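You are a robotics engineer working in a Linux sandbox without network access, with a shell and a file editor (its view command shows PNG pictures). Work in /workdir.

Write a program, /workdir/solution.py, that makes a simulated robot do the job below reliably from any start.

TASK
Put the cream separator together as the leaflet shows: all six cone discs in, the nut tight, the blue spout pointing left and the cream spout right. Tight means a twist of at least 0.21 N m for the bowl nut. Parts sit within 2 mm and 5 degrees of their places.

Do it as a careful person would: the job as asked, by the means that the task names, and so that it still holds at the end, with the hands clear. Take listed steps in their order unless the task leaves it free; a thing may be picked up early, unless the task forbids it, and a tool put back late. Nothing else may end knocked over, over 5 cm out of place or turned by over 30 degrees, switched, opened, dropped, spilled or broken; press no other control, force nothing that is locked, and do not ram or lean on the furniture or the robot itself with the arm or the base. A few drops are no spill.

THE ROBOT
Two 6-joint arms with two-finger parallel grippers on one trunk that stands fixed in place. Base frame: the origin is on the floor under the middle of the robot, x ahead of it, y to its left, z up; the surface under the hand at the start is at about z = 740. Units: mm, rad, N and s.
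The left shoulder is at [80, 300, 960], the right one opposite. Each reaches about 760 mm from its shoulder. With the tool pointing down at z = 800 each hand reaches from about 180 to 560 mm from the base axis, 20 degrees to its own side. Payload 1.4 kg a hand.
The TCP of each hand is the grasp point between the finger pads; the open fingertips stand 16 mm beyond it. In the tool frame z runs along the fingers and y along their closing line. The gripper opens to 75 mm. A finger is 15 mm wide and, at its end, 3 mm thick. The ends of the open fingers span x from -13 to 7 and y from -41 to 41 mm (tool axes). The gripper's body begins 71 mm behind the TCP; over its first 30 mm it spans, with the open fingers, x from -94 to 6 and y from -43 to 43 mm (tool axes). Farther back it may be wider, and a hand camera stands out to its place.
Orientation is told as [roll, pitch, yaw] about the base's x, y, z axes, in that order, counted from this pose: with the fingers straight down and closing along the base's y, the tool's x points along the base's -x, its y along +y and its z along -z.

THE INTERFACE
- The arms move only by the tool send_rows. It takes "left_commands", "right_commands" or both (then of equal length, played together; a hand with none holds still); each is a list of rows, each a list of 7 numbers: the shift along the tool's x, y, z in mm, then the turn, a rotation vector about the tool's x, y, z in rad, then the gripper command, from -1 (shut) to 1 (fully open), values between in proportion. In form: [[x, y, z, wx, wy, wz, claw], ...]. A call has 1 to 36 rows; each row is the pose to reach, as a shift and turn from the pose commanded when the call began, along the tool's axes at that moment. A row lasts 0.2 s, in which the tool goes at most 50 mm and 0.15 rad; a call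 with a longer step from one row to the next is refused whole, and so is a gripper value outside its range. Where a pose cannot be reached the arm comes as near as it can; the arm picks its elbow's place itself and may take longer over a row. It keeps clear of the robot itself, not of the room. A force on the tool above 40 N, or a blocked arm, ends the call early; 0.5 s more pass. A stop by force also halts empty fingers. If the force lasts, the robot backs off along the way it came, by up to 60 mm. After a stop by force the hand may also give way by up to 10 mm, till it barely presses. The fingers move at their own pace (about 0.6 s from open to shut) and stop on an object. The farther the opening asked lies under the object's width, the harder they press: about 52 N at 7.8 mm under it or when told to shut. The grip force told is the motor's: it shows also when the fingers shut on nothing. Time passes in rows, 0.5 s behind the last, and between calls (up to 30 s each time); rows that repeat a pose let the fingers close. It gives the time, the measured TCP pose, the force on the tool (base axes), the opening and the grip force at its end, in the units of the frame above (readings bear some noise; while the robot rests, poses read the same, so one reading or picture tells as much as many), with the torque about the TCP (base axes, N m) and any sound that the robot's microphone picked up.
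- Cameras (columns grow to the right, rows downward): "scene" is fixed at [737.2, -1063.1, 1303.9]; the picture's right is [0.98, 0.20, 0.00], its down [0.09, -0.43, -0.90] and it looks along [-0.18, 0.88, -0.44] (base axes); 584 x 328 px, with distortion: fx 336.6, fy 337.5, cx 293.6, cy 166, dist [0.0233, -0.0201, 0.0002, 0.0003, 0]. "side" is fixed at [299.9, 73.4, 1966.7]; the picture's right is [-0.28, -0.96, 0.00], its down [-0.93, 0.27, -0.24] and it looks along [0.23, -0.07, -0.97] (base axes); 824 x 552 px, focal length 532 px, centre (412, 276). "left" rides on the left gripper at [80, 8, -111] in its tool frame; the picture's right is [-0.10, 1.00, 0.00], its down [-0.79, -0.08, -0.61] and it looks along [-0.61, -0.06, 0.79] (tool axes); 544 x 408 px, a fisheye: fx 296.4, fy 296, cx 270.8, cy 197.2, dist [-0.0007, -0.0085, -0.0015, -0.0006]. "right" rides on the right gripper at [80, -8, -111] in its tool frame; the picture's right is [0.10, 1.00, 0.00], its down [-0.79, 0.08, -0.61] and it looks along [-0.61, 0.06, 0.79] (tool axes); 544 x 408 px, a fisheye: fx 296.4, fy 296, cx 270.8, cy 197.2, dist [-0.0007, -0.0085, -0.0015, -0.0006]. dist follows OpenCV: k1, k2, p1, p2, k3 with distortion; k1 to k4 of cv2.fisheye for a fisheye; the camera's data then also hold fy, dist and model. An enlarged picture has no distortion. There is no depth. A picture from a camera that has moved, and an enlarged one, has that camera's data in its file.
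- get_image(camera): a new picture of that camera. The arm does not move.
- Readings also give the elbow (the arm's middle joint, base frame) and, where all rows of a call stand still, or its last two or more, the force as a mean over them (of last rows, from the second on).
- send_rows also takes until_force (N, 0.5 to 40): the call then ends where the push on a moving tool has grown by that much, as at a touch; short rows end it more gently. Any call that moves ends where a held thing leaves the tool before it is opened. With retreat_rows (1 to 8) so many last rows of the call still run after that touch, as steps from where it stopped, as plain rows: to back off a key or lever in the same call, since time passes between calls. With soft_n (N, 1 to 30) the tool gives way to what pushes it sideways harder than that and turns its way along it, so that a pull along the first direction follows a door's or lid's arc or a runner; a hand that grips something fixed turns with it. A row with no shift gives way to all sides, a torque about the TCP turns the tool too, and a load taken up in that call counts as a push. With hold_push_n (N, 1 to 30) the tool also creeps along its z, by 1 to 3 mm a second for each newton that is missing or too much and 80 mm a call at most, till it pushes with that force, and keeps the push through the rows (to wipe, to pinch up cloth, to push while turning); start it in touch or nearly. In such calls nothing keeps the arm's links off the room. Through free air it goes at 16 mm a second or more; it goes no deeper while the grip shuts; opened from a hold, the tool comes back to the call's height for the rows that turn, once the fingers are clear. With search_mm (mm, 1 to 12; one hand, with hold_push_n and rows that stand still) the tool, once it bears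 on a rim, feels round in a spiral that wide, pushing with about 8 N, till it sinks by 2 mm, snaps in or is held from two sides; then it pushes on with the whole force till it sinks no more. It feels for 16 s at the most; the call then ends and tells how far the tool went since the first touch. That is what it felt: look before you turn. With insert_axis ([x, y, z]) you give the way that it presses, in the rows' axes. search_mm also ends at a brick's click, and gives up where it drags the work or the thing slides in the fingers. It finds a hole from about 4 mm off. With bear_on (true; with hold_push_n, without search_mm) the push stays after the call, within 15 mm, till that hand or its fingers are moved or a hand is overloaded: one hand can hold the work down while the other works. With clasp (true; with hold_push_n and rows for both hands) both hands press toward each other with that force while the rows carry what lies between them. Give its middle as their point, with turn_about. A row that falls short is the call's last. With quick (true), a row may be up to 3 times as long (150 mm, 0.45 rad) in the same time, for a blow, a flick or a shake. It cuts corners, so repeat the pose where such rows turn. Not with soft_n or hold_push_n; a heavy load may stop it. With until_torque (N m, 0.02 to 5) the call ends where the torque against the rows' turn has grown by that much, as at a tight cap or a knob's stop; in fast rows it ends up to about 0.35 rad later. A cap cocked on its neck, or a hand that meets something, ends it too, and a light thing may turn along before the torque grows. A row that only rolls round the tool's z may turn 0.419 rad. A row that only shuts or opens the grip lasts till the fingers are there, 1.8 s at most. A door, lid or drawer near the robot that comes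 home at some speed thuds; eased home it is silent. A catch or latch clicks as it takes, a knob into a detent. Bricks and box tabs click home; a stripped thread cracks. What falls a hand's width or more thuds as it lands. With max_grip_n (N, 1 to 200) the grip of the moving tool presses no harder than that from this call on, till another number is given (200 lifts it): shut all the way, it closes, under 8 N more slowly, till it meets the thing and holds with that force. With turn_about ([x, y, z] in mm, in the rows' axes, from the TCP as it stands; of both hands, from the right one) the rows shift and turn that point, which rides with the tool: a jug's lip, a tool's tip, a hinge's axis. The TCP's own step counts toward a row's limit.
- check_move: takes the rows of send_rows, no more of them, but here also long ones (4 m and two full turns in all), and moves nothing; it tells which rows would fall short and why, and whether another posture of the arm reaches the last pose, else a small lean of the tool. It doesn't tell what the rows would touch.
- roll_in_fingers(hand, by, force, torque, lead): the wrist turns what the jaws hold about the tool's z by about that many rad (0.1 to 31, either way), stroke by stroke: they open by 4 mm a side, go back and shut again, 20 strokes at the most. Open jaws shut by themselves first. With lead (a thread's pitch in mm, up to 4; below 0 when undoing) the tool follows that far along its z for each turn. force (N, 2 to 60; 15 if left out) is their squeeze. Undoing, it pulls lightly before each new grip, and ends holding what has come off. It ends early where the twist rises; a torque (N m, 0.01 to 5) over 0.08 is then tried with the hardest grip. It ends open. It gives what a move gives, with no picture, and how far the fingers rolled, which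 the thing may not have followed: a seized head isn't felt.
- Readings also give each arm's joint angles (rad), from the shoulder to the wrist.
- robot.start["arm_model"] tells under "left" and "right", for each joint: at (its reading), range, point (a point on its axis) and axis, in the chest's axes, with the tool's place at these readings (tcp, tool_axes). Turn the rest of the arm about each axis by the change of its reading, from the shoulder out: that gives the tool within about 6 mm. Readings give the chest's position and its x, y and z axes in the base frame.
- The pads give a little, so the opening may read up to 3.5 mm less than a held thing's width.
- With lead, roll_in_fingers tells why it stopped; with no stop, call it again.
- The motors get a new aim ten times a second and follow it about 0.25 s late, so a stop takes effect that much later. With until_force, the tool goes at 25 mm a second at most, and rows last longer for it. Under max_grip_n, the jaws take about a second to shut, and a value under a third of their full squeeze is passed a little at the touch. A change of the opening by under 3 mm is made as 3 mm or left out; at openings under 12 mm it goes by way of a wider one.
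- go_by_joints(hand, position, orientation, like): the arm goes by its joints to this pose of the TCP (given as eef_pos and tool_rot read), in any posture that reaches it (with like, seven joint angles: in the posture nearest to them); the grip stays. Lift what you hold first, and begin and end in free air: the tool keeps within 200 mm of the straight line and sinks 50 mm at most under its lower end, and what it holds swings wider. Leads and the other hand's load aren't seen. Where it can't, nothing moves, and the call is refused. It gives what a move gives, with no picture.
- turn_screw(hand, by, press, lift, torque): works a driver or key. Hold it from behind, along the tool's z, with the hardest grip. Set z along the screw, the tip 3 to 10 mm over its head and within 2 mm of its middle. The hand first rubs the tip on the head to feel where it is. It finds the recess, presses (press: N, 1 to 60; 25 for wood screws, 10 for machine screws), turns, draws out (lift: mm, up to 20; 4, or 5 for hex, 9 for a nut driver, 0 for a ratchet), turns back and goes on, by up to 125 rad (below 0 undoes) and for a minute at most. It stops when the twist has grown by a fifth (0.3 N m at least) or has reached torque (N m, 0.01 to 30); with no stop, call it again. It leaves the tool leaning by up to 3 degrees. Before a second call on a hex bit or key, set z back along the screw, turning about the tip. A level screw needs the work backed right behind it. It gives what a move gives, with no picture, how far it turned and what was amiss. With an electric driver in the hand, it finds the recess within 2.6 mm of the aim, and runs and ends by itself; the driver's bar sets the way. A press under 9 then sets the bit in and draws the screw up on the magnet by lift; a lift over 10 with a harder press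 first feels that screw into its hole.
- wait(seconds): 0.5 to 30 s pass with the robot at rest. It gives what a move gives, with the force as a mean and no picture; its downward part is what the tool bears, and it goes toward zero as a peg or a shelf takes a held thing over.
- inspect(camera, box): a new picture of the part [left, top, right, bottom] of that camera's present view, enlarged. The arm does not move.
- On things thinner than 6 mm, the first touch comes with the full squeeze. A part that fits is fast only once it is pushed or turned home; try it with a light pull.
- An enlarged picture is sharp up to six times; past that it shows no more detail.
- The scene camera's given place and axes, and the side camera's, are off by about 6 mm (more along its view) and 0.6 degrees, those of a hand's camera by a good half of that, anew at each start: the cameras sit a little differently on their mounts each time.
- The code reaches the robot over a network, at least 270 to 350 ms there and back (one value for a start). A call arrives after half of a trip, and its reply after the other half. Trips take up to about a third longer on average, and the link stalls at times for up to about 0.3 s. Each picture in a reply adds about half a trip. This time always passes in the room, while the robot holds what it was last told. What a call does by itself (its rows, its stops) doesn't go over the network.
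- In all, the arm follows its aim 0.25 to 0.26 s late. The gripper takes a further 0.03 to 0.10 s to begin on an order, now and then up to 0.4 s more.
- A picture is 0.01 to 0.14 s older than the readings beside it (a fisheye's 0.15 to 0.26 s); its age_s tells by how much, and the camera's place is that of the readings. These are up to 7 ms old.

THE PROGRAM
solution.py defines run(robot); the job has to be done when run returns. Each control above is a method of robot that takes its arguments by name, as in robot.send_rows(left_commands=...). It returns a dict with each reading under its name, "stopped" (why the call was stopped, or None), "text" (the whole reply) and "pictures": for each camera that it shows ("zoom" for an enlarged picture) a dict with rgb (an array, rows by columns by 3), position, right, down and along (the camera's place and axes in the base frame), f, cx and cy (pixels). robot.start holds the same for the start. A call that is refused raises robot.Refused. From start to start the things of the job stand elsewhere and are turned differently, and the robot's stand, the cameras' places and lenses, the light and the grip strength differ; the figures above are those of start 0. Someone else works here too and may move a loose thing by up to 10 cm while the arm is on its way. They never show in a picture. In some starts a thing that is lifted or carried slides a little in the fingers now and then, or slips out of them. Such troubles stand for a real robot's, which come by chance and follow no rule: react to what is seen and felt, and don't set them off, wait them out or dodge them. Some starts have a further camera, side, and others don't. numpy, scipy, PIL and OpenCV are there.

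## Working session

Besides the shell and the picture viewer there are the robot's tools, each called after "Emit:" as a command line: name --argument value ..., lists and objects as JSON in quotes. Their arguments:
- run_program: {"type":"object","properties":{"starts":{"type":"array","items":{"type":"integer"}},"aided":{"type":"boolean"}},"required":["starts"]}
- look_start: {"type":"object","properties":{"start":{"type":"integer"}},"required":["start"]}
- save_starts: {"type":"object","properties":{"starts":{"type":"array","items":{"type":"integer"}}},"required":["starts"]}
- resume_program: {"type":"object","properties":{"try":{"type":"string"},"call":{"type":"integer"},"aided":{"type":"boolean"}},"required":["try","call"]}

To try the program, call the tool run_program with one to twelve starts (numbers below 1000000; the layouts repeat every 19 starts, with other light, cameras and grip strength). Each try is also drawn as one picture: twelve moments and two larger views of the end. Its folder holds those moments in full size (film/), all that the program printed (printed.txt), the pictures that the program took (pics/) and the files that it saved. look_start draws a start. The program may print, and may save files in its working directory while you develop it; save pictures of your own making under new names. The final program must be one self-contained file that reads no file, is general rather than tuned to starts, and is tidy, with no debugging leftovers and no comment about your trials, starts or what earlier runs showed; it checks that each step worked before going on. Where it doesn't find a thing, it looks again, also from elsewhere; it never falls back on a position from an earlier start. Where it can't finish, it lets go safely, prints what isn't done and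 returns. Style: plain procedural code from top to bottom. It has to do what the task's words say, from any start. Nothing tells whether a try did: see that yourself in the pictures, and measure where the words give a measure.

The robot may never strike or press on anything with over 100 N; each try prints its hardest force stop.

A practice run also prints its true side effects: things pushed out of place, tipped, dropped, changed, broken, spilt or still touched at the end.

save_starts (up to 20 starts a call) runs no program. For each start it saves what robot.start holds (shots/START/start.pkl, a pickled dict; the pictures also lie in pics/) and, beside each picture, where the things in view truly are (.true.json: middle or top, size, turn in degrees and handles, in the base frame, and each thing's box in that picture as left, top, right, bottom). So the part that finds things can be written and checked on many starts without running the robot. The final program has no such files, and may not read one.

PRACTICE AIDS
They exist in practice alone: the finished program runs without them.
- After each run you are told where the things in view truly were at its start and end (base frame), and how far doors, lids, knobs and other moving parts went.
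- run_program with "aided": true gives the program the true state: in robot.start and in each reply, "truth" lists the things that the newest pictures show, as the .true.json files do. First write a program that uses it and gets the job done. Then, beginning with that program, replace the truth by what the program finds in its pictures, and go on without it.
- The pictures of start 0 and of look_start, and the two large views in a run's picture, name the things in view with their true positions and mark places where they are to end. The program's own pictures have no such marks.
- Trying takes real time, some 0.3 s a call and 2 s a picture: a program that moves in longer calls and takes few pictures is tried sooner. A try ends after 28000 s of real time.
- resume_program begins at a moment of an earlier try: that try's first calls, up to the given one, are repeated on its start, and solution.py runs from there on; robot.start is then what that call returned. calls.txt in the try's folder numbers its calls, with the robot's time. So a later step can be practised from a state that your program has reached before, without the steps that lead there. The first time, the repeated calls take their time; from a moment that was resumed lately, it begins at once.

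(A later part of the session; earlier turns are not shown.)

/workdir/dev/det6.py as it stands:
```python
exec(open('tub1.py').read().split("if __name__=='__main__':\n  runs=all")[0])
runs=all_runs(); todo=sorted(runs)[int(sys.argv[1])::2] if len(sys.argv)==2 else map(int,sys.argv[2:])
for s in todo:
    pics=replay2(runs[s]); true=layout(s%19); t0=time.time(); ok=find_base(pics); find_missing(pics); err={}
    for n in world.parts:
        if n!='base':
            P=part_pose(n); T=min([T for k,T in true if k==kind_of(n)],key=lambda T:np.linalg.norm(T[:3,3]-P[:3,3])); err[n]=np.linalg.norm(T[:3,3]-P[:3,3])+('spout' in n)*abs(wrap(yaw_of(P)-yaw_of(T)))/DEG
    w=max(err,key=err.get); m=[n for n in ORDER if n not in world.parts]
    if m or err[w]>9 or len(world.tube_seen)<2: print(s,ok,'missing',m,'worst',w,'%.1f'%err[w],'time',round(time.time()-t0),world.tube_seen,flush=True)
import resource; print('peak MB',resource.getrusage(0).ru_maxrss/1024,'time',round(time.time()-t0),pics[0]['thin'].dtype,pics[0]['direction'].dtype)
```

```bash
cd /workdir/dev; sed -i 's/not all(world.tube_seen.values())/len(world.tube_seen)<2/' det6.py; (timeout 550 python det6.py 0 > /tmp/d0.txt 2>&1 & timeout 550 python det6.py 1 > /tmp/d1.txt 2>&1; wait); cat /tmp/d0.txt /tmp/d1.txt
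```

```text
21 True missing [] worst milk spout 12.3 time 20 {'cream spout', 'milk spout'}
39 True missing [] worst can 7.3 time 23 {'cream spout'}
64 True missing [] worst chamber 5.4 time 17 {'cream spout'}
peak MB 317.37109375 time 19 float32 float32
26 True missing [] worst chamber 4.4 time 19 {'cream spout'}
40 True missing [] worst milk spout 13.0 time 24 {'cream spout', 'milk spout'}
50 True missing [] worst milk spout 9.7 time 19 {'cream spout', 'milk spout'}
72 True missing [] worst necked disc 33.3 time 30 {'cream spout', 'milk spout'}
83 True missing [] worst chamber 5.4 time 20 {'cream spout'}
peak MB 317.0625 time 20 float32 float32
```

```bash
cd /workdir; cat src/09_room.py src/10_planning.py
```

```text
# ---------------------------------------------------------------- room to move
# The hand and what it holds are covered with balls (x, y, z, radius); all else is turned shapes.

FAR, CELL = 80.0, 0.5


def distance_map(section):
    """The distance to a turned shape, by height and radius."""
    outside = np.ones((int((190 + 2 * FAR) / CELL), int((90 + FAR) / CELL)), np.uint8)
    cv2.fillPoly(outside, [np.round((section[:, :2] + [0, FAR]) / CELL).astype(np.int32)], 0)
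    return cv2.distanceTransform(outside, cv2.DIST_L2, cv2.DIST_MASK_PRECISE) * CELL


DISTANCE = {shape: distance_map(section) for shape, section in SECTION.items()}


def hand_balls(hand, opening):
    """The balls round the fingertips, and those round the rest of the hand."""
    z = np.array([14, 7, 0, -7, -14, -23, -33, -44, -56])
    half = np.interp(-z, -FINGER_OUTER[:, 2], FINGER_OUTER[:, 1]) / 2
    front = np.interp(-z, [-15, 3, 24, 62], [-4.6, -19.5, -32.2, -58]) + 0.7 * half
    back = 6.7 - 0.7 * half
    fingers = np.vstack([np.c_[x, sign * (opening / 2 + half), z, half]
                         for x in (front, (front + back) / 2, back) for sign in (1, -1)])
    body = [(x, y, depth, 6) for x in (0, -30, -60, -88) for y in (-37, -18, 0, 18, 37) for depth in (-72, -95)]
    camera = [(x, y * SIDE[hand], depth, 0) for x in (80, 100) for y in (-3, 8, 19) for depth in (-106, -128)]
    wrist = [(60, 0, -125, 14), (30, 0, -130, 14), (-44, 0, -125, 32), (-44, 0, -160, 34), (-95, 0, -180, 42),
             (-44, 0, -200, 42), (-44, 0, -240, 42)]
    return fingers[fingers[:, 2] > -15], np.vstack([fingers[fingers[:, 2] <= -15], body, camera, wrist])


def part_balls(kind, T):
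    rings = [carry_points(place, circle(r, z, int(r / 2.5) + 1)) for shape, place in solids(kind, T)
             for r, z, _ in np.vstack([SECTION[shape], (SECTION[shape][1:] + SECTION[shape][:-1]) / 2])]
    points = np.vstack(rings)
    points = points[np.unique(np.round(points / 12), axis=0, return_index=True)[1]]
    return np.c_[points, np.full(len(points), 2)]


def note_fixtures():
    """Takes from the first look where the pegs and the crank stand, and which part of the bench is known to be there."""
    base = part_pose('base')[:3, 3]
    world.fixtures = [('crank', pose(base + [57, 0, 0])), ('handle', pose(base + [0, 0, 18], spin(1, np.pi / 2)))]
    pegs = {name: np.r_[part_pose(name)[:2, 3], TABLE] for name in ON_BOARD
            if name in world.parts and part_pose(name)[2, 3] > BOARD_TOP + 6}
    for name, place in pegs.items():
        world.fixtures += [('board', pose(place)), ('peg', pose(place))]
        if name == 'ring' and len(pegs) > 1:
            way = sorted((other - place for other in pegs.values()), key=np.linalg.norm)[1]
            for angle in np.arctan2(way[1], way[0]) + np.arange(4) * np.pi / 2:
                world.fixtures.append(('bar', pose(place + [0, 0, 16], spin(2, angle) @ spin(1, np.pi / 2))))
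    feet = [carry_points(part_pose(name), circle(RADIUS[part.kind], 0, 12)) for name, part in world.parts.items()]
    world.bench = cv2.convexHull(np.vstack(feet)[:, :2].astype(np.float32))


def obstacles(name=None, ahead=False):
    """All that stands about but the named part; ahead: as things will stand when that part's turn comes."""
    places = {other: part_pose(other) for other, part in world.parts.items() if part.on not in SIDE and other != name}
    if ahead:
        places.update({other: seated(other) for other in ORDER[:ORDER.index(name)]})
    return world.fixtures + [solid for other, T in places.items() for solid in solids(kind_of(other), T)]


def gap(poses, balls, things, walls=True):
    """For each pose, how near the balls come to the things, and to the bench and the leaflet behind the base."""
    points = carry_points(poses, balls[:, :3]).astype(np.float32)
    least = np.full(points.shape[:-1], FAR, np.float32)
    if not points.size:
        return least.min(-1)
    if walls:
        base = part_pose('base')[:3, 3]
        leaflet = np.maximum(base[0] + 195 - points[..., 0], base[1] + 80 - points[..., 1])
        least = np.minimum(least, np.minimum(points[..., 2] - TABLE, leaflet))
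    low, high = points.reshape(-1, 3).min(0), points.reshape(-1, 3).max(0)
    for shape, T in things:
        middle = carry_points(T, [0, 0, HEIGHT[shape] / 2])
        if np.linalg.norm(middle - np.clip(middle, low, high)) < np.hypot(RADIUS[shape], HEIGHT[shape] / 2) + 60:
            x, y, z = np.moveaxis((points - T[:3, 3].astype(np.float32)) @ T[:3, :3].astype(np.float32), -1, 0)
            rows, columns = DISTANCE[shape].shape
            at = np.clip((z + FAR) / CELL, 0, rows - 1), np.minimum(np.sqrt(x * x + y * y) / CELL, columns - 1)
            least = np.minimum(least, DISTANCE[shape][at[0].astype(np.int32), at[1].astype(np.int32)])
    return (least - balls[:, 3]).min(-1)


def reach_margin(hand, tools):
    """How far within the arm's reach and its joints' ranges these poses lie, on a scale like that of the gaps."""
    joints, slack = joints_for(hand, tools)
    return np.minimum((slack - 4) / 2, 60 * (np.minimum(joints - JOINT_LOW, JOINT_HIGH - joints).min(-1) - 0.02))


def drawn_in(hand, T, least=0):
    """T, brought toward the shoulder by that much at least, and as far as the arm's reach demands."""
    way = (shoulder(hand) - T[:3, 3]) * [1, 1, 0]
    tries = shifted(T, np.arange(least, 300, 10)[:, None] * way / np.linalg.norm(way))
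    return tries[np.argmax(joints_for(hand, tries)[1] > 6)]


def route(hand, goal, opening):
    """The stops on the way to a pose that best keeps the hand and its load off all things, and within reach."""
    start, name, things = tool_pose(hand), held_by(hand), obstacles()
    balls = np.vstack(hand_balls(hand, opening))
    if name:
        balls = np.vstack([balls, part_balls(kind_of(name), local_pose(name))])
    ways = [[goal]]
    for height in np.arange(min(start[2, 3], goal[2, 3]) + 30, 1140, 40):
        for pull in (0, 90):
            stops = [drawn_in(hand, raised(T, max(0, height - T[2, 3])), pull) for T in (start, goal)]
            ways.append([T for T, end in zip(stops, (start, goal)) if not np.allclose(T, end)] + [goal])
    best, least, tightest, dice = None, np.inf, 0, np.random.default_rng(0)
    for k in range(len(ways) + 300):
        if k >= len(ways) and tightest > 10:
            break
        way = ways[k] if k < len(ways) else varied(start, best, dice)
        poses = np.array([T for a, b in zip([start] + way, way) for T in between(a, b, 12, 0.08)])
        margin = reach_margin(hand, poses)
        cost = 0.8 * len(poses) + 5 * len(way) + 30 * np.sum(np.maximum(0, -margin))
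        if cost < least:
            room = gap(poses, balls, things)
            cost += np.sum(np.maximum(0, 30 - room) ** 2 / 30 + 50 * np.maximum(0, 7 - room))
        if cost < least:
            best, least, tightest = way, cost, min(room.min(), 12 + 4 * margin.min())
    return best


def varied(start, way, dice):
    """A way with one of its stops shifted and turned at random, or with a stop more."""
    way, k = list(way), dice.integers(len(way))
    if k == len(way) - 1 or len(way) < 4 and dice.random() < 0.3:
        before = ([start] + way)[k]
        way.insert(k, nudged(before, difference(way[k], before) * dice.random()))
    way[k] = nudged(way[k], dice.normal(size=6) * [40, 40, 30, 0, 0, 0.2] * dice.choice([0.4, 1]))
    return way


def travel(hand, goal, opening=None):
    heavy = held_by(hand) and WEIGHT[kind_of(held_by(hand))] > 1
    way = route(hand, goal, world.arms[hand].opening if opening is None else opening)
    return move(hand, *way, step=30 if heavy else 44, opening=opening)


# ---------------------------------------------------------------- choosing grips

def grip(wall, low, top, opening, width, force, tilts, slant=0, lean=0):
    """wall: the radius at which the fingers pinch a wall (0: they take the part between them); low and top: the
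    heights of the fingers' lowest corner and of the gripped face's top; slant: how far the part may lean on its way
    over the spindle; lean: that of the wall."""
    return SimpleNamespace(wall=wall, low=low, top=top, opening=opening, width=width, force=force,
                           tilts=np.array(tilts) * DEG, slant=slant * DEG, lean=lean * DEG)


GRIP = {
    'ring': grip(33.8, -3, 4, 16, 4.3, 10, (40, 44, 47, 50), slant=16),
    'disc': grip(0, -6.5, 1, 75, 58.5, 15, (38, 42, 45, 48, 51), slant=10),
    'necked disc': grip(0, 20, 36, 45, 23.8, 20, (40, 45, 50, 55)),
    'hood': grip(0, 53, 67, 55, 32.8, 30, (45, 50, 55, 60, 64, 68, 71)),
    'nut': grip(0, 3.5, 12, 43, 27.4, 20, (40, 43, 46, 49), slant=6),
    'milk spout': grip(60, 24, 42, 16, 4.5, 200, (45, 50, 55, 58, 61)),
    'cream spout': grip(60, 24, 42, 16, 4.5, 200, (45, 50, 55, 58)),
    'chamber': grip(34.5, 42, 56, 16, 4.5, 200, (50, 55, 59, 63, 66)),
    'float': grip(0, 14, 25, 26, 11.5, 15, (42, 47, 51, 56), slant=6),
    'can': grip(82.8, 66, 86, 28, 5, 200, (50, 55, 60, 65, 69, 74), lean=7),
}
FINGER_CORNER = np.array([6.7, 0, 15])
TURNS = np.arange(36) * 10 * DEG


def way_down(hover, gates, seat, arrival=204):
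    """Heights of a part's foot above the base's: where it is lined up for the last time, past each place where it may
    catch on the spindle (at the last of them it is let go), when it sits, and on arriving over the spindle."""
    return SimpleNamespace(arrival=arrival, hover=hover, gates=gates, seat=seat)


WAY_DOWN = {
    'ring': way_down(140, [124], 108),
    **{name: way_down(178, [162, 120 + 4 * n], 114 + 4 * n) for n, name in enumerate(DISCS)},
    'necked disc': way_down(178, [162, 144], 137.5),
    'hood': way_down(144, [129, 115], 112),
    'nut': way_down(194, [186], 188),
    'milk spout': way_down(109.5, [], 100),
    'cream spout': way_down(145.5, [], 136),
    'chamber': way_down(181.5, [], 172),
    'float': way_down(203, [], 198, 240),
    'can': way_down(231.5, [], 220, 244),
}
ON_SPINDLE = ['ring', 'disc', 'necked disc', 'hood', 'nut']
NUT_DOWN = WAY_DOWN['hood'].seat + HEIGHT['hood']


def on_axis(height, yaw=0.0):
    return part_pose('base') @ pose([0, 0, height], spin(2, yaw))


def seated(name):
    return on_axis(NUT_DOWN if name == 'nut' else WAY_DOWN[name].seat, POINTING.get(name, 0.0))


def upright(T):
    return pose(T[:3, 3], spin(2, yaw_of(T)))


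def grip_pose(kind, tilt, side=0, flat=False):
    """The tool's pose in the frame of a part, which may lie flat on a surface that fingers and camera can't pass."""
    way = GRIP[kind]
    low = max(way.low, 0.3, 6.5 + 93.3 * np.sin(tilt) - 121 * np.cos(tilt)) if flat else way.low
    axes = spin(0, -side * way.lean) @ tool_axes(tilt, 0)
    ahead = max(0, (way.top - low) * np.tan(tilt) - 7) / 3
    return pose([ahead, side * way.wall, low] - axes @ FINGER_CORNER, axes)


def grips_of(kind, flat):
    """All grips on a part: a row for each tilt and side, a column for each turn round it."""
    first = [grip_pose(kind, tilt, side, flat) for tilt in GRIP[kind].tilts for side in ((1, -1) if GRIP[kind].wall else (0,))]
    return pose(axes=spin(2, TURNS)) @ np.array(first)[:, None]


def slanted(kind, T, grips, angle):
    """The tool's poses for grips on a part at T, tilted further by the angle about the part's hole or its foot."""
    tools, pivot = T @ grips, carry_points(T, [0, 0, HEIGHT[kind] if kind in ON_SPINDLE else 0])
    yaw = np.arctan2(tools[..., 1, 2], tools[..., 0, 2])
    return pose(pivot, spin(2, yaw) @ spin(1, -angle) @ spin(2, -yaw)) @ shifted(tools, -pivot)


def effort(hand, kind, tools, highest, T, things, spare=0):
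    """What it costs in risk to hold a part at T with the tool in these poses, and to rise to the highest ones."""
    margin = np.minimum(reach_margin(hand, tools), reach_margin(hand, highest)) + spare
    tips, rest = hand_balls(hand, GRIP[kind].opening)
    apart = [(shape, P) for shape, P in things
             if shape == 'bar' or shape != 'board' and np.linalg.norm(P[:2, 3] - T[:2, 3]) > 15]
    for poses in (tools, raised(tools, 35), raised(tools, 70)):
        near = margin > 0
        room = np.minimum(gap(poses[near], rest, things), gap(poses[near], tips, apart, walls=False))
        margin[near] = np.minimum(margin[near], room - 4 + spare)
    return np.where(margin > 0, 6 / np.maximum(margin, 1e-3), np.inf) + 0.5 * joints_for(hand, tools)[0][..., 4] ** 2


def bench_effort(name, T, grips, things):
    """The effort of each hand's grips on a part at T; shallow grips cost more."""
    kind, tools = kind_of(name), T @ grips
    way = GRIP[kind]
    depth = (way.top - (grips @ np.r_[FINGER_CORNER, 1])[..., 2]) / (way.top - max(way.low, 0.3))
    shallow = np.where(depth > 0.45, 6 * np.maximum(0, 1 - depth), np.inf)
    return np.array([effort(hand, kind, tools, raised(tools, 30), T, things) for hand in SIDE]) + shallow


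def base_effort(hand, name, grips, things, spare=0):
    """The effort of setting a part on the base with these grips."""
    kind, down, yaw = kind_of(name), WAY_DOWN[name], POINTING.get(name, 0.0)
    T, above = on_axis([down.seat, *down.gates][-1], yaw), on_axis(down.arrival, yaw)
    costs = []
    for slant in {0.0, GRIP[kind].slant / 2, GRIP[kind].slant}:
        tools, highest = slanted(kind, T, grips, slant), slanted(kind, above, grips, slant + 4 * DEG)
        costs.append(effort(hand, kind, tools, highest, T, things, spare) + 0.1 * slant / DEG)
    return np.min(costs, 0)


def tube_effort(name, grips):
    """Rules out each hand's grips on a spout that come too near its tube."""
    if name not in POINTING:
        return np.zeros((2, *grips.shape[:2]))
    room = [gap(grips, np.vstack(hand_balls(hand, GRIP[name].opening)), [('tube', TUBE)], walls=False) for hand in SIDE]
    return np.where(np.array(room) > 8, 0, np.inf)


def free_spots(name, things):
    """Places on the bench where a part can be set down, and what it costs for each way that it may point there."""
    kind = kind_of(name)
    balls, found = part_balls(kind, np.eye(4)), []
    for spot in GRID[::4, ::4].reshape(-1, 2):
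        if cv2.pointPolygonTest(world.bench, tuple(spot), True) > 0.8 * RADIUS[kind]:
            turns = TURNS if name in POINTING else np.zeros(1)
            room = gap(pose([*spot, TABLE], spin(2, turns)), balls, things, walls=False) - 6
            if room.max() > 0:
                found.append((pose([*spot, TABLE]), np.where(room > 0, 6 / np.maximum(room, 1e-3), np.inf) + 0 * TURNS))
    return found


def plan(name):
    """The next move toward the base: a hand, its grip on the part, and the place on the bench where it is to go first
    (None for the base). Going by way of the bench turns a spout round, passes a part to the other hand, or gets it
    out of a corner before the parts that come earlier shut it in."""
    kind, T, now, then = kind_of(name), upright(part_pose(name)), obstacles(name), obstacles(name, ahead=True)
    grips = grips_of(kind, T[2, 3] < BOARD_TOP + 6 or world.parts[name].on == 'base' and kind in ('ring', 'disc'))
    own = tube_effort(name, grips)
    direct = 2 * np.array([base_effort(hand, name, grips, then) for hand in SIDE])
    direct = own + (direct if name in POINTING else direct.min(2, keepdims=True))
    costs, targets = bench_effort(name, T, grips, then) + direct, np.full(own.shape, None)
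    picking = bench_effort(name, T, grips, now) + own
    spots = free_spots(name, now) if costs.min() > 6 and np.isfinite(picking).any() else []
    if spots:
        turns = range(len(TURNS))
        places = [spot @ pose(axes=spin(2, yaw)) for spot, _ in spots for yaw in TURNS]
        placing, taking = [np.stack([np.roll(efforts, -turn, -1) + own for turn in turns], 1).reshape(-1, *own.shape)
                           for efforts in (np.array([bench_effort(name, spot, grips, things) for spot, _ in spots])
                                           for things in (now, then))]
        holding = direct
        for _ in range(3):
            onward = 3 + (taking + holding).min((1, 2, 3)) + np.ravel([cost for _, cost in spots])
            relay = placing + onward[:, None, None, None]
            holding = np.minimum(direct, relay.min(0))
        targets = np.where(picking + relay.min(0) < costs, relay.argmin(0), None)
        costs = np.minimum(costs, picking + relay.min(0))
    best = np.unravel_index(np.argmin(costs), own.shape)
    if not np.isfinite(costs[best]):
        return None
    return SimpleNamespace(hand=list(SIDE)[best[0]], grip=grips[best[1:]], cost=costs[best],
                           spot=None if targets[best] is None else places[targets[best]])


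def far_holds(kind):
    """Holds for drawing a part nearer: the tool's pose in the part's frame, the opening, and a cost. The fingers
    pinch the part short of its middle, or, shut, hook over the near side of its rim."""
    way, found = GRIP[kind], []
    for tilt in way.tilts[-3:] if kind != 'chamber' else []:
        for side in (1, -1) if way.wall else (0,):
            T = grip_pose(kind, tilt, side, True)
            corner = carry_points(T, FINGER_CORNER)
            depth = min(11, way.top - corner[2])
            for share in (0, 0.15, 0.3, 0.45) if depth > 5 else ():
                ends = -share * (way.wall or way.width / 2) - np.array([0, depth * np.tan(tilt)])
                across = np.sqrt(np.maximum(0, way.wall ** 2 - ends ** 2))
                shift = np.array([ends[0], side * across.mean(), way.top - depth]) - corner
                found.append((shifted(T, shift), min(75, way.opening + np.ptp(across)), 10 * share))
    if kind in ('chamber', *POINTING):
        tips, rim = hand_balls('left', 0)[0], SECTION[kind][SECTION[kind][:, 1] == way.top, 0][1]
        for tilt in np.arange(40, 76, 5) * DEG:
            for roll in np.array([-105, -80, -55, 0, 55, 80, 105]) * DEG:
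                axes = tool_axes(tilt, 0) @ spin(2, roll)
                for inset in (8, 13, 18):
                    tools = pose([[inset - rim, 0, way.top - depth] for depth in range(-8, 12)] - axes @ [1, 0, 15], axes)
                    free = np.argmax(np.r_[gap(tools, tips, [(kind, np.eye(4))], walls=False), -1] < 0)
                    found.append((tools[free - 1], 0, 10 / max(1, free - 7) + 12 / inset))
    return found


def plan_drawing(name, distance):
    """The hand, hold and opening that best draw a part by that distance toward the robot; None if there are none."""
    kind, T, things = kind_of(name), upright(part_pose(name)), obstacles(name)
    turns, best = pose(axes=spin(2, TURNS)), None
    ways = -distance * (T @ turns)[:, :3, 0]
    room = gap(shifted(np.tile(T, (len(TURNS), 1, 1)), ways), part_balls(kind, np.eye(4)), things, walls=False)
    for hold, opening, cost in far_holds(kind):
        tools = T @ turns @ hold
        for hand in SIDE:
            tips, rest = hand_balls(hand, opening)
            margin = np.minimum(reach_margin(hand, tools), reach_margin(hand, raised(tools, 25)))
            for poses in (tools, raised(tools, 30), shifted(tools, ways)):
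                near = margin > 0
                clear = np.minimum(gap(poses[near], rest, things + solids(kind, T)), gap(poses[near], tips, things))
                margin[near] = np.minimum(margin[near], clear - 4)
            costs = np.where(margin > 0, cost + 6 / np.maximum(margin, 1e-3) + np.maximum(0, 5 - room), np.inf)
            if costs.min() < (best.cost if best else np.inf):
                best = SimpleNamespace(hand=hand, grip=turns[costs.argmin()] @ hold, opening=opening,
                                       way=ways[costs.argmin()], cost=costs.min())
    return best


def cup_tool(grips, yaw, way, height=0):
    """The tool's poses that have the milk spout over the hood, its far edge just behind the neck as seen along the way."""
    place = part_pose('hood')[:3, 3] + 25 * way + [0, 0, 45 + height]
    return slanted('milk spout', pose(place, spin(2, yaw)), grips, 12 * DEG)


def plan_cupping():
    """The hand, grip and turn with which the milk spout best goes over the hood to draw it nearer; None if none do."""
    cup, best = 'milk spout', None
    grips, balls, things = grips_of(cup, True), part_balls(cup, np.eye(4)), obstacles(cup)
    picking = bench_effort(cup, upright(part_pose(cup)), grips, things) + tube_effort(cup, grips)
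    others = [(shape, T) for shape, T in things if shape != 'hood']
    for hand, costs in zip(SIDE, picking):
        home = (shoulder(hand) - part_pose('hood')[:3, 3]) * [1, 1, 0]
        for veer, yaw in product(np.array([-35, 0, 35]) * DEG, TURNS):
            way = spin(2, veer) @ home / np.linalg.norm(home)
            tools = cup_tool(grips, yaw, way)
            total = costs + effort(hand, cup, tools, raised(tools, 30), part_pose('hood'), things) + abs(veer)
            near = np.isfinite(total)
            for drawn_by in (0, 55):
                cups = shifted(tools[near] @ np.linalg.inv(grips[near]), drawn_by * way)
                total[near] += 3 / np.maximum(gap(cups, balls, others, walls=False) - 2, 1e-3)
            if total.min() < (best.cost if best else 50):
                grip = grips.reshape(-1, 4, 4)[total.argmin()]
                best = SimpleNamespace(hand=hand, grip=grip, yaw=yaw, way=way, cost=total.min())
    return best
```

```bash
cd /workdir; cat src/11_handling.py
```

```text
# ---------------------------------------------------------------- handling the parts

SEEN, THREAD = 0.42, 2.0
OTHER = {'left': 'right', 'right': 'left'}


def shows(picture, name):
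    """Whether a part shows near its believed place. One that is held and fits poorly is sought more widely."""
    before = world.mean.copy(), world.cov.copy()
    fit = observe(picture, name, SEEN)
    if world.parts[name].on in SIDE and fit < 0.66:
        after, (world.mean, world.cov), need = (world.mean, world.cov), before, max(SEEN, fit + 0.1)
        slacken(name, 3, 6)
        if observe(picture, name, need) >= need:
            return True
        world.mean, world.cov = after
    return fit >= SEEN


def look(hand, *names, wide=False):
    """Takes one picture, and tells for each of the parts whether it shows near its believed place."""
    picture = take_picture(hand, None if wide else zoom_box(hand, names))
    return [shows(picture, name) for name in names]


def parking(hand):
    """Out of the other hand's way, with the separator in the camera's view."""
    place = np.array([370, 400 * SIDE[hand], 1060])
    way = (part_pose('base')[:3, 3] if 'base' in world.parts else [620, 0, 0]) - place
    return pose(place, tool_axes(60 * DEG, np.arctan2(way[1], way[0]) + 30 * DEG * SIDE[hand]))


def park(hand):
    if np.linalg.norm(difference(parking(hand), tool_pose(hand)) * [1, 1, 1, 300, 300, 300]) > 50:
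        travel(hand, parking(hand), 75)


def holds(hand, name):
    width = GRIP[kind_of(name)].width
    return max(width - 4, 0.4 * width) < world.arms[hand].opening < width + 4


def foot_of(name):
    return part_pose(name)[2, 3] - part_pose('base')[2, 3]


def below(name):
    """The last part on the base that shows beneath this one."""
    earlier = [other for other in ORDER[1:ORDER.index(name)] if other not in ('nut', 'float')]
    return [other for other in earlier if other in world.parts and world.parts[other].on == 'base'][-1:]


def look_from_both(hand, name):
    """Both hands look at a part over the base; tells whether either saw it together with what it goes on."""
    lower = below(name)
    near = look(hand, name, *(['base'] if ORDER.index(name) < ORDER.index('cream spout') else []), *lower)
    far = look(OTHER[hand], 'base', *lower, name)
    return near[0] and any(near[1:]) or far[-1] and any(far[:-1])


def let_go(hand, name):
    """Opens, and rises till the fingers are clear of the part."""
    way = GRIP[kind_of(name)]
    believe(name, None, part_pose(name), spread_of(2, 4, 2, 2))
    set_grip(hand, way.opening)
    move(hand, drawn_in(hand, raised(tool_pose(hand), way.top - way.low + 25)), step=15)


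def lose(hand, name):
    print(f'The {kind_of(name)} has left the fingers.')
    del world.parts[name]
    set_grip(hand, GRIP[kind_of(name)].opening)


def reach_for(hand, name, grip, opening):
    """Brings the fingers to a grip on a part, by sight; False if the part isn't there or is beyond reach."""
    def tool(height):
        return raised(upright(part_pose(name)) @ grip, height)

    park(OTHER[hand])
    travel(hand, drawn_in(hand, tool(75)), opening)
    loosen(name, spread_of(3, 2, 0.5, 2))
    if not look(hand, name, wide=True)[0]:
        del world.parts[name]
        return False
    if reach_margin(hand, tool(0)) < -1:
        return False
    above = GRIP[kind_of(name)].top - carry_points(grip, FINGER_CORNER)[2] + 10
    move(hand, tool(above), step=25)
    look(hand, name)
    settle(hand, tool(above), 2, 2)
    flat = 0 < carry_points(grip, FINGER_CORNER)[2] < 2
    move(hand, tool(2 * flat), step=10, free=opening > 0 and not flat)
    settle(hand, tool(2 * flat), tries=3 if opening else 0, free=not flat)
    if flat:
        follow(hand, [tool(0)] * 5, np.linspace(0, 1, 5)[:, None] * [0, 0, -2])
    return True


def look_after(hand, name, T):
    """Looks for a part that was slid to about T."""
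    believe(name, None, T, spread_of(14, 0.5, 0.3, 12))
    travel(hand, view_of(hand, T[:3, 3] + [0, 0, 50]), 75)
    if not look(hand, name, wide=True)[0]:
        del world.parts[name]


def draw_near(name):
    """Slides a part that is too far for a proper grip toward the robot; False if there is no way to."""
    step = plan_drawing(name, 45)
    if step is None:
        return name == 'hood' and 'milk spout' in world.parts and cup_near()
    hand, way = step.hand, GRIP[kind_of(name)]
    if reach_for(hand, name, step.grip, step.opening):
        if step.opening:
            set_grip(hand, 0, way.force)
        start, T = tool_pose(hand), upright(part_pose(name))
        path = [start] * 5 + eased(start, shifted(start, step.way), 6)
        press = np.array([0, 0, 0.6 * WEIGHT[kind_of(name)] if step.opening else -1.5])
        follow(hand, path, np.minimum(1, np.arange(len(path)) / 4)[:, None] * press)
        ease_off(hand)
        set_grip(hand, step.opening)
        move(hand, drawn_in(hand, raised(tool_pose(hand), 30)), step=12)
        look_after(hand, name, shifted(T, 0.8 * step.way))
    return True


def cup_near():
    """Draws the hood, where no finger reaches it, nearer with the milk spout held over its neck, and puts that back."""
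    step, cup = plan_cupping(), 'milk spout'
    if step is None:
        return False
    hand, home = step.hand, upright(part_pose(cup))

    def tool(height):
        return cup_tool(inverse(local_pose(cup)), step.yaw, step.way, height)

    if take(hand, cup, step.grip) and carry(hand, cup, drawn_in(hand, tool(50))):
        move(hand, tool(38), step=12)
        loosen('hood', spread_of(3, 0, 0))
        if all(look(hand, 'hood', cup)):
            move(hand, tool(0), step=8, free=False)
            settle(hand, tool(0), 2, 2, free=False)
            move(hand, shifted(tool(0), 55 * step.way), step=6, free=False)
            move(hand, shifted(tool(45), 48 * step.way), step=8, free=False)
            believe('hood', None, shifted(upright(part_pose('hood')), 48 * step.way), spread_of(14, 0.5, 0.3))
        set_down(hand, cup, home)
        look_after(hand, 'hood', upright(part_pose('hood')))
    return True


def take(hand, name, grip):
    """Picks a part up, and finds how it sits in the fingers."""
    way, on_base = GRIP[kind_of(name)], world.parts[name].on == 'base'
    if not reach_for(hand, name, grip, way.opening):
        return False
    set_grip(hand, 0, way.force)
    if not holds(hand, name):
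        let_go(hand, name)
        return False
    rise = max(10, WAY_DOWN[name].arrival - foot_of(name)) if on_base else 40
    believe(name, hand, inverse(tool_pose(hand)) @ part_pose(name), spread_of(1, 1, 1.5, 1))
    move(hand, drawn_in(hand, raised(tool_pose(hand), rise)), step=12)
    if not holds(hand, name):
        lose(hand, name)
        return False
    slacken(name, 1.2, 3)
    look(hand, name)
    return True


def carry(hand, name, goal):
    """Takes the held part to a pose of the tool; False if it slips out on the way."""
    for _ in range(3):
        arrived = travel(hand, goal)
        if not holds(hand, name):
            lose(hand, name)
            return False
        if arrived:
            break
    return True


def set_down(hand, name, spot):
    """Sets the held part on the bench, pointing as the spot does if the hand can turn so far."""
    kind, grip = kind_of(name), inverse(local_pose(name))
    spot = raised(spot, max(0, 1 - carry_points(grip, FINGER_CORNER)[2]))
    if name not in POINTING:
        tools = spot @ pose(axes=spin(2, TURNS)) @ grip
        spot = spot @ pose(axes=spin(2, TURNS[np.argmin(effort(hand, kind, tools, raised(tools, 30), spot, obstacles()))]))
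    if carry(hand, name, drawn_in(hand, raised(spot @ grip, 35))):
        move(hand, raised(spot @ grip, -1), step=10, free=False)
        let_go(hand, name)
        T = upright(part_pose(name))
        believe(name, None, raised(T, TABLE - T[2, 3]), spread_of(4, 0.5, 0.3, 2))


def put_aside(hand, name):
    """Sets the held part down on the free place nearest to the middle of the bench."""
    spots = free_spots(name, obstacles())
    if spots:
        spot, costs = min(spots, key=lambda s: s[1].min() + np.linalg.norm(s[0][:2, 3] - [450, 0]) / 50)
        set_down(hand, name, spot @ pose(axes=spin(2, TURNS[costs.argmin()])))


def over_base(hand, name, yaw, height, aside=(0, 0)):
    """The tool's pose that has the held part on the spindle's line, slanted no more than the reach demands."""
    kind, T = kind_of(name), shifted(on_axis(height, yaw), [*aside, 0])
    for slant in np.arange(0, GRIP[kind].slant + 7 * DEG, DEG):
        tool = slanted(kind, T, inverse(local_pose(name)), slant)
        if joints_for(hand, tool)[1] > 7:
            break
    return tool


def wiggle(hand, tool, sideways, down):
    """Presses the held part lightly down from where it is, and nudges it to all sides."""
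    angles = 2.83 * (np.arange(18) // 2)
    forces = np.c_[sideways * np.cos(angles), sideways * np.sin(angles), np.full(18, -down)]
    follow(hand, [tool] * 20, np.vstack([forces, [(0, 0, -down)] * 2]))


def lower(hand, name, yaw, height):
    """Lowers the held part to a height on the spindle; False if it stays caught."""
    for sideways, down in ((0, 0), (1.5, 1.5), (2.5, 2), (3.5, 3)):
        if sideways:
            wiggle(hand, over_base(hand, name, yaw, foot_of(name)), sideways, down)
        move(hand, over_base(hand, name, yaw, height), step=9, free=False)
        if foot_of(name) < height + 6.5 or not holds(hand, name):
            return True
    return False


def opening_for(name):
    """How far off the spindle's line the middle of the rim lies that a part goes into."""
    if ORDER.index(name) <= ORDER.index('milk spout'):
        return np.zeros(2)
    return (part_pose(below(name)[0])[:3, 3] - on_axis(WAY_DOWN[name].seat)[:3, 3])[:2]


def line_up(hand, name, yaw, height, within=0.9):
    """Brings the held part over its place by sight."""
    for attempt in range(3):
        slacken(name, 1.3 * (1 + attempt), 1.8 * (1 + attempt))
        seen = look_from_both(hand, name)
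        goal = over_base(hand, name, yaw, height, opening_for(name))
        near = np.linalg.norm(difference(goal, tool_pose(hand))[:2]) < 4
        settle(hand, goal, within, 4)
        if near and seen:
            break


def thread_on(hand, name, yaws):
    """Lowers the held part over the spindle."""
    down = WAY_DOWN[name]
    for yaw in np.resize(yaws, 4):
        line_up(hand, name, yaw, down.arrival)
        move(hand, over_base(hand, name, yaw, down.hover), step=12)
        line_up(hand, name, yaw, down.hover, 0.7)
        if all(lower(hand, name, yaw, height) for height in down.gates):
            break
        move(hand, over_base(hand, name, yaw, down.arrival), step=12)
    ease_off(hand)


def poise(hand, name, yaw, inward, aside):
    """Brings the held part to just over the rim beneath it, or that much inward of its middle and aside. The arm
    misses by much the same whenever it comes the same way, so each dip is aimed off by the mean miss so far."""
    def goal():
        middle = opening_for(name)
        place = middle * max(0, 1 - inward / (np.linalg.norm(middle) + 1e-9)) + aside
        return over_base(hand, name, yaw, WAY_DOWN[name].hover, place)

    def on_line(within):
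        error = difference(part_pose(name), goal() @ local_pose(name))
        return np.linalg.norm(error[:2]) < within and error[2] < 3 and np.linalg.norm(error[3:]) < 1.2 * DEG

    lead = np.zeros(6)
    for count in range(1, 13):
        dip(hand, nudged(goal(), lead))
        lead -= np.clip(difference(tool_pose(hand), goal()) / min(count, 3), -5, 5)
        if count == 1 or on_line(0.4 + 0.03 * count):
            slacken(name, 0.5, 0.5)
            look_from_both(hand, name)
            if on_line(0.5 + 0.04 * count) or not holds(hand, name):
                return


def nest(hand, name, yaws):
    """Lowers the held part into the rim beneath it, as near to the spindle's line as the play allows.
    Feet and rims are not quite round, so a part that catches is lifted and tried turned by a few degrees."""
    down = WAY_DOWN[name]
    line_up(hand, name, yaws[0], down.arrival, 1.2)
    for attempt, yaw in enumerate(np.resize(yaws, 8)):
        aside = 0.6 * (attempt > 1) * np.array([np.cos(2.4 * attempt), np.sin(2.4 * attempt)])
        poise(hand, name, yaw, 3 if name == 'float' else 0.5 * (attempt == 0), aside)
        sink(hand, foot_of(name) - down.seat + 0.5)
        if foot_of(name) > down.seat + 1:
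            sink(hand, 2.5)
        if foot_of(name) > down.seat + 2.5 and attempt > 1:
            wiggle(hand, over_base(hand, name, yaw, foot_of(name), opening_for(name)), 0.5, 0.8)
        slacken(name, 0.5, 0.7)
        loosen(below(name)[0] if name != 'milk spout' else name, spread_of(0.4, 0, 0))
        look_from_both(hand, name)
        if foot_of(name) < down.seat + 2.5 or not holds(hand, name):
            return
        sink(hand, -8)


def set_on(hand, name):
    """Brings the held part over the spindle, lowers it and lets go; False if it doesn't get there."""
    turns = np.zeros(1) if name in POINTING else np.arange(96) * 3.75 * DEG
    costs = base_effort(hand, name, pose(axes=spin(2, turns)) @ inverse(local_pose(name)), obstacles(), spare=3)
    if not np.isfinite(costs).any():
        put_aside(hand, name)
        return False
    choices = [np.flatnonzero((np.arange(len(turns)) - costs.argmin()) % 6 == k) for k in (0, 2, 4, 1, 5, 3)]
    yaws = [POINTING.get(name, 0) + turns[c[costs[c].argmin()]] for c in choices if np.isfinite(costs[c]).any()]
    if not carry(hand, name, over_base(hand, name, yaws[0], WAY_DOWN[name].arrival)):
        return False
    (thread_on if WAY_DOWN[name].gates else nest)(hand, name, yaws)
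    let_go(hand, name)
    return True


def ring_shows(hand):
    """Whether the ring's black shows round the foot of the spindle."""
    picture = take_picture(hand, zoom_box(hand, ['base']))
    observe(picture, 'base', SEEN)
    x, y = pixels_of(picture, carry_points(inverse(eye_pose(picture)) @ seated('ring'), circle(34.5, 3.5, 48))).T
    darkest = cv2.erode(cv2.blur(picture['rgb'], (3, 3)).max(2), np.ones((5, 5), np.uint8))
    return np.mean(picture['free'][y, x] & (darkest[y, x] < 0.55 * np.median(picture['rgb']))) > 0.35


def check_seat(hand, name, T):
    """Looks where a part that was let go at T has come to rest on the base; it is forgotten if it isn't there."""
    seat, T = WAY_DOWN[name].seat, inverse(part_pose('base')) @ T
    fall, play = max(0, T[2, 3] - seat), 0.7 if kind_of(name) in ON_SPINDLE else 2
    unsure = 0.2 if name == 'float' else 1.5
    for other in below(name) if play > 1 else []:
        loosen(other, spread_of(0.7, 0, 0, 0.5))
    believe(name, 'base', pose([0, 0, seat], spin(2, yaw_of(T))), spread_of(play, unsure, unsure, 3))
    if play > 1 or name == 'ring':
        travel(hand, view_of(hand, on_axis(seat + 20)[:3, 3]), 75)
    if name == 'ring':
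        if not ring_shows(hand):
            del world.parts[name]
        return
    if not look_from_both(hand, name):
        believe(name, 'base', pose([0, 0, seat + fall / 2 + 5], spin(2, yaw_of(T))), spread_of(3, fall / 2 + 8, 5, 5))
        if not look_from_both(hand, name) or name in DISCS and foot_of(name) < seat - 2.5:
            del world.parts[name]
            return
    if name == 'float':
        park(hand)
        travel(OTHER[hand], view_of(OTHER[hand], on_axis(seat + 20)[:3, 3]), 75)
        look(OTHER[hand], 'chamber', name)
    if name != 'nut' and np.isfinite(miss(name)):
        pin(name, seat)


def miss(name):
    """How far a part is off its place, in shares of what is allowed; infinite if it doesn't sit on the base."""
    if name not in world.parts or world.parts[name].on != 'base':
        return np.inf
    T, seat = local_pose(name), WAY_DOWN[name].seat
    if T[2, 3] - seat > (5 if name == 'float' else 2.4) or lean_of(T) > (6 if name in DISCS else 3.5) * DEG:
        return np.inf
    aside = 0 if kind_of(name) in ON_SPINDLE else np.linalg.norm(T[:2, 3])
    return max(aside / 2, abs(wrap(yaw_of(T) - POINTING.get(name, yaw_of(T)))) / (5 * DEG))


def view_of(hand, point):
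    """A pose from which the hand's camera looks down on a point, past the fingers."""
    way = point - shoulder(hand)
    heading = np.arctan2(way[1], way[0])
    axes = tool_axes(38 * DEG, heading)
    return drawn_in(hand, pose(point + spin(2, heading) @ [-220, 0, 140] - axes @ CAMERA_ON_HAND, axes))


def nut_tool(foot, heading):
    return on_axis(foot + 1.5, heading) @ grip_pose('nut', 75 * DEG)


def widest_swing(hand):
    """The headings, clockwise, through which a hand can best carry the nut round."""
    headings = np.arange(140, -141, -5) * DEG
    tools = nut_tool(NUT_DOWN, headings)
    costs = effort(hand, 'nut', tools, raised(tools, 20), on_axis(NUT_DOWN), obstacles('nut'))
    costs[np.abs(joints_for(hand, tools)[0][:, 4]) > 56 * DEG] = np.inf
    for count in range(26, 7, -1):
        sums = np.convolve(np.minimum(costs, 1e3), np.ones(count), 'valid')
        first = np.argmin(sums)
        if costs[first:first + count].max() < 3:
            return headings[first:first + count]
    return headings[:0]


def tighten():
    """Screws the nut down stroke by stroke, till it stands on the hood and twice in a row stops the hand's turn."""
    swings = {hand: widest_swing(hand) for hand in SIDE}
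    hand = max(SIDE, key=lambda hand: len(swings[hand]))
    arm, swing = world.arms[hand], swings[hand]
    if not len(swing):
        return False
    park(OTHER[hand])
    foot, stops, gripped = foot_of('nut'), 0, False
    for stroke in range(50):
        if gripped:
            heading = np.arctan2(*tool_pose(hand)[1::-1, 2])
            headings = np.linspace(heading, swing[0], 3 + int(abs(swing[0] - heading) / 0.13))
            follow(hand, nut_tool(foot, np.r_[headings[1:], swing[0]]), free=True)
        else:
            reset_lead(arm)
            travel(hand, drawn_in(hand, nut_tool(foot + 25, swing[len(swing) // 2])), 50)
            look_from_both(hand, 'nut')
            foot = foot_of('nut')
            move(hand, nut_tool(foot + 16, swing[0]))
            look_from_both(hand, 'nut')
            move(hand, nut_tool(foot, swing[0]), step=10)
        settle(hand, nut_tool(foot, swing[0]))
        set_grip(hand, 0, 30)
        gripped, push = holds(hand, 'nut'), np.tile([0, 0, -1.5 if stroke < 3 else -0.3], (len(swing), 1))
        free = gripped and follow(hand, nut_tool(foot, swing[1:]), push, until_torque=0.3)
        turned = swing[0] - np.arctan2(*tool_pose(hand)[1::-1, 2])
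        gripped = holds(hand, 'nut') and abs(tool_pose(hand)[2, 3] - nut_tool(foot, 0)[2, 3]) < 5
        ease_off(hand)
        set_grip(hand, 50)
        foot = max(NUT_DOWN, foot - THREAD * turned / (2 * np.pi))
        believe('nut', 'base', pose([0, 0, foot]), spread_of(0.3, 1.5, 0.5))
        if not gripped:
            move(hand, raised(tool_pose(hand), 25), step=12, free=False)
        elif not free or stroke % 4 == 3:
            look_from_both(hand, 'nut')
            foot = foot_of('nut')
        stops = stops + 1 if gripped and not free and foot < NUT_DOWN + 1.5 else 0
        if stops == 2:
            break
    move(hand, raised(tool_pose(hand), 25), step=12)
    return stops == 2
```

```bash
cd /workdir; cat src/12_job.py; cat dev/mk.sh; cat dev/full.py; cat dev/up.py; cat dev/res.py
```

```text
# ---------------------------------------------------------------- the job

# Where a hand goes to look over the bench: x, y toward its own side, z, tilt and heading toward its own side.
FIRST_VIEWS = [(350, 330, 1030, 12, 15), (340, 230, 1030, 18, -35), (360, 300, 1020, 36, -12)]
OTHER_VIEWS = [(430, 380, 1050, 25, 25), (440, 180, 1080, 30, -30), (300, 150, 1000, 8, -40)]


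def survey(views):
    pictures = []
    for hand in SIDE:
        park(OTHER[hand])
        for x, y, z, tilt, heading in views:
            travel(hand, pose([x, y * SIDE[hand], z], tool_axes(tilt * DEG, heading * DEG * SIDE[hand])), 75)
            pictures.append(mask_hand(take_picture(hand)))
    return pictures


def first_look():
    """Finds how the cameras sit, the base and the parts."""
    pictures = []
    for hand, arm in world.arms.items():
        pictures.append(dict(world.robot.start['pictures'][hand], hand=hand, stance=stance(), opening=arm.opening))
        observe_fingers(pictures[-1])
        anchor(hand)
    for hand in SIDE:
        for x, y, z, tilt, heading in FIRST_VIEWS:
            move(hand, pose([x, y * SIDE[hand], z], tool_axes(tilt * DEG, heading * DEG * SIDE[hand])))
            pictures.append(take_picture(hand))
        observe_fingers(pictures[-3])
        move(hand, parking(hand))
    pictures = [mask_hand(picture) for picture in pictures]
    if not find_base(pictures):
        return False
    find_missing(pictures)
    note_fixtures()
    discs = sorted((world.parts[name] for name in DISCS if name in world.parts), key=lambda part: part.T[0, 3])
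    for name, part in zip(DISCS, discs):
        world.parts[name], world.slots[name] = part, part.slot
    return True


def find_again(name):
    """Looks over the bench anew, where any part may have been moved, and at last for this part on the base."""
    for views in (FIRST_VIEWS, OTHER_VIEWS):
        pictures = survey(views)
        known = {other: part_pose(other) for other, part in world.parts.items() if part.on is None and other != 'base'}
        for other in known:
            loosen(other, spread_of(2, 0, 0, 2))
            borne_out(pictures, other)
        find_missing(pictures)
        for other in known.keys() - world.parts.keys():
            believe(other, None, known[other], spread_of(3, 0.5, 0.3, 2))
        if name in world.parts:
            return True
    park('left')
    travel('right', view_of('right', seated(name)[:3, 3]))
    check_seat('right', name, seated(name))
    return name in world.parts


def find_tube(name):
    """Looks down on a spout whose tube has stayed hidden behind it."""
    place = part_pose(name)[:3, 3] + [0, 0, 70]
    for hand in sorted(SIDE, key=lambda hand: np.linalg.norm(shoulder(hand) - place)):
        if name not in world.tube_seen:
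            park(OTHER[hand])
            travel(hand, view_of(hand, place), 75)
            look(hand, name, wide=True)


def make_ready(name):
    """Finds a part, and shifts it on the bench till a hand can take it straight to the base; gives that step."""
    for _ in range(12):
        if name not in world.parts and not find_again(name) or miss(name) < 0.6:
            return None
        if name in POINTING and world.parts[name].on is None:
            find_tube(name)
        step = plan(name)
        if step is None:
            if world.parts[name].on == 'base' or not draw_near(name):
                return None
        elif step.spot is None:
            return step
        elif take(step.hand, name, step.grip):
            set_down(step.hand, name, step.spot)
    return None


def fit(name):
    """Gets one part into its place, and sets it anew if it is near the limits of what is allowed."""
    for attempt in range(7):
        step = make_ready(name)
        if step and take(step.hand, name, step.grip) and set_on(step.hand, name):
            check_seat(step.hand, name, part_pose(name))
        if not step or miss(name) < 0.7 + 0.1 * attempt:
            break
    return np.isfinite(miss(name)) and (name != 'nut' or tighten())


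def run(robot):
    start_belief(robot)
    left_to_do = list(ORDER)
    try:
        found = first_look()
        while found and left_to_do and fit(left_to_do[0]):
            if left_to_do.pop(0) == 'nut':
                for name in ('chamber', 'float', 'can'):
                    make_ready(name)
    except robot.Refused as refusal:
        print('The robot refused a call:', refusal)
    for hand in SIDE:
        if held_by(hand):
            put_aside(hand, held_by(hand))
        if 'base' in world.parts:
            park(hand)
    amiss = [name for name in ORDER if name in left_to_do or miss(name) > 1]
    print('Not done: ' + ', '.join(amiss) if amiss else 'The separator is put together.')
#!/bin/bash
cd /workdir
cat src/[0-9]*.py dev/dbg.py "$@" > solution.py
# ---- tracing of the whole job
DBG.save=True
def _pl(r,name):
    if r is not None:
        G=upright(part_pose(name))@r.grip; say('PLAN',name,r.hand,'tilt %.0f head %.0f cost %.1f'%(np.arccos(-G[2,2])/DEG,np.arctan2(G[1,2],G[0,2])/DEG,r.cost),'spot',None if r.spot is None else short(r.spot),'slack %.0f'%joints_for(r.hand,G)[1])
    else: say('PLAN',name,'NONE')
watched('plan',_pl)
watched('set_grip',lambda r,h,o,f=200: o==0 and tell(h,'gripped'))
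watched('lower',lambda r,h,n,y,z: tell(h,'lowered %s to %.0f is %.1f off %s lean %.1f'%(r,z,foot_of(n),part_pose(n)[:2,3]-on_axis(foot_of(n))[:2,3],lean_of(part_pose(n))/DEG)))
_follow=follow
def follow(hand,path,forces=None,opening=None,free=False,**o):
    r=_follow(hand,path,forces,opening,free,**o)
    if forces is not None: tell(hand,('stroke' if o else 'wiggled')+' %s'%r)
    return r
def _si(r,h,n,T):
    say('SITS',n,'%.2f'%miss(n),*((local_pose(n)[:3,3],'lean %.1f yaw %.1f'%(lean_of(local_pose(n))/DEG,yaw_of(local_pose(n))/DEG)) if n in world.parts else ()))
    if DBG.truth: say('TRUTH',' | '.join('%s %s z%.0f t%s%s'%(k,T[:2,3],T[2,3],t['tilt'],' y%s'%t['yaw'] if 'spout' in k or k=='nut' else '') for k,T,t in true_things(DBG.truth) if np.linalg.norm(T[:2,3]-part_pose('base')[:2,3])<25 and (k==kind_of(n) or k in('hood','nut','necked disc') or ORDER.index(n)>10>1 and k not in('disc','ring'))),'axis',on_axis(WAY_DOWN[n].seat)[:3,3])
    if ORDER.index(n)>10: say('STACK',*[local_pose(o)[:2,3] for o in ORDER[10:] if o in world.parts and world.parts[o].on=='base'])
watched('check_seat',_si)
def _held(tag,n):
    T=inverse(part_pose('base'))@part_pose(n); say(tag,n,T[:3,3],'axis',T[:2,2]/DEG,*(['yaw %.1f'%(yaw_of(T)/DEG)] if n in POINTING else []))
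watched('line_up',lambda r,h,n,*a:_held('lined',n))
_let_go=let_go
def let_go(h,n): _held('LETGO',n); _let_go(h,n)
watched('plan_drawing',lambda r,n,d:say('DRAW',n,short(r),*(() if r is None else ('tilt %.0f'%(np.arccos(-r.grip[2,2])/DEG),'from',part_pose(n)[:3,3]))))
def _ti(r):
    if DBG.truth: say('TRUTH',[t for t in DBG.truth if 'nut' in t['name']])
watched('tighten',_ti)
watched('ring_shows',lambda r,h:say('RING',r))
watched('dip',lambda r,h,T:_held('dip',held_by(h)))
watched('poise',lambda r,h,n,*a:(_held('poised',n),say('opening',opening_for(n))))
watched('sink',lambda r,h,d:_held('sunk %.0f'%d,held_by(h)))
watched('turn_spout',lambda r,n,v:DBG.quiet or say('TURNED',n,v.argmax()*2,'%.2f %.2f'%(v.max(),v[0])))
def _ro(r,h,g,o):
    poses=np.array([T for a,b in zip([tool_pose(h)]+r,r) for T in between(a,b,15,0.1)]); n=held_by(h); balls=np.vstack(hand_balls(h,o)+((part_balls(kind_of(n),local_pose(n)),) if n else ()))
    g=gap(poses,balls,obstacles()); m=reach_margin(h,poses).min()
    if g.min()<10 or m<0: say('route',h[0],[tuple(T[:3,3].round().astype(int).tolist()) for T in r],'gap %.0f (ends %.0f %.0f) reach %.1f'%(g.min(),g[0],g[-1],m))
watched('route',_ro)
for n in ('take','set_on','set_down','tighten','find_again','draw_near','make_ready','put_aside','cup_near'): traced(n)
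traced('first_look',quiet=True,after=lambda r:say('missing',[n for n in ORDER if n not in world.parts]))
traced('find_missing',quiet=True)
traced('fit',before=lambda n:(checkpoint(n+' clock %.0f'%DBG.clock)))
_run=run
def run(robot):
    t0=time.strftime('%H:%M'); _run(Counted(robot)); say('END clock',DBG.clock); print('calls',DBG.calls,'clock',DBG.clock,'wall',t0,time.strftime('%H:%M'))
_pin=pin
def pin(n,h):
    a=local_pose(n); _pin(n,h)
    if world.parts[n].on=='base' and ORDER.index(n)>9: say('PIN',n,a[:3,3]-[0,0,h],a[:2,2]/DEG,'>',local_pose(n)[:2,3])
traced('find_tube',after=lambda r,n:say('TUBE',world.tube_seen))
_run2=run
def run(robot):
    _run2(robot)
    import resource; say('PEAK',resource.getrusage(0).ru_maxrss//1024)
    say('FINAL',*['%s %s'%(o,local_pose(o)[:2,3]) for o in ORDER[10:] if o in world.parts and world.parts[o].on=='base'])
import sys,glob,re,os
for d in sorted(glob.glob('/workdir/runs/%s*'%sys.argv[1])):
    L=open(d+'/trace.txt').read().split('\n'); n=0; print(os.path.basename(d)[4:]); last=''
    for i,l in enumerate(L):
        if '> set_on' in l: n=0; nest=False
        if ' lined ' in l: n+=1
        if ' nested ' in l: nest=True
        m=re.search(r'LETGO (milk|cream|chamber|can|float)\D*\[(.*?)\] axis \[(.*?)\](.*)',l)
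        if m: last='%s x%d%s go[%s] ax[%s]'%(m[1],n-1,'' if nest else ' NOT',' '.join(m[2].split()),' '.join(m[3].split()))
        m=re.search(r'SITS (milk|cream|chamber|can|float)\D*? (\S+)(?: \[(.*?)\] lean (\S+) yaw (\S+))?$',l)
        if m and (len(sys.argv)<3 or m[1] in sys.argv[2:]):
            t=[x for x in L[i+1].split('TRUTH')[-1].split('axis')[0].split('|') if m[1] in x]
            print('  ',last,'->',m[2],'[%s]'%' '.join((m[3] or '').split()),m[5] if m[1] in 'milk cream' else '','T',' '.join(t[0].split()[1:]).replace('spout','') if t else '')
import sys,glob,re,os
for d in sorted(glob.glob('/workdir/runs/%s_*'%sys.argv[1])):
    L=open(d+'/trace.txt').read().split('\n'); P=open(d+'/printed.txt').read().strip().split('\n')
    takes={}
    for l in L:
        m=re.search(r'> (take|draw_near|put_aside|find_again|set_down) (?:left |right )?([a-z]+(?: \d)?)',l)
        if m: takes.setdefault(m[2],[]).append(m[1][0] if m[1]!='find_again' else 'F')
    odd=' '.join('%s:%s'%(k,''.join(v)) for k,v in takes.items() if len(v)>1)
    st=[l for l in L if 'STACK' in l]
    print(os.path.basename(d)[9:],'L%d'%(int(d.split('start')[-1])%19),'|',odd,'| strokes',sum('stroke' in l for l in L),'stops',sum('STOPPED' in l and 'torque' not in l for l in L),'|',' / '.join(p[:70] for p in P[-4:] if p),'|',re.sub(r'\s+',' ',st[-1].split('STACK')[1]) if st else '')
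```

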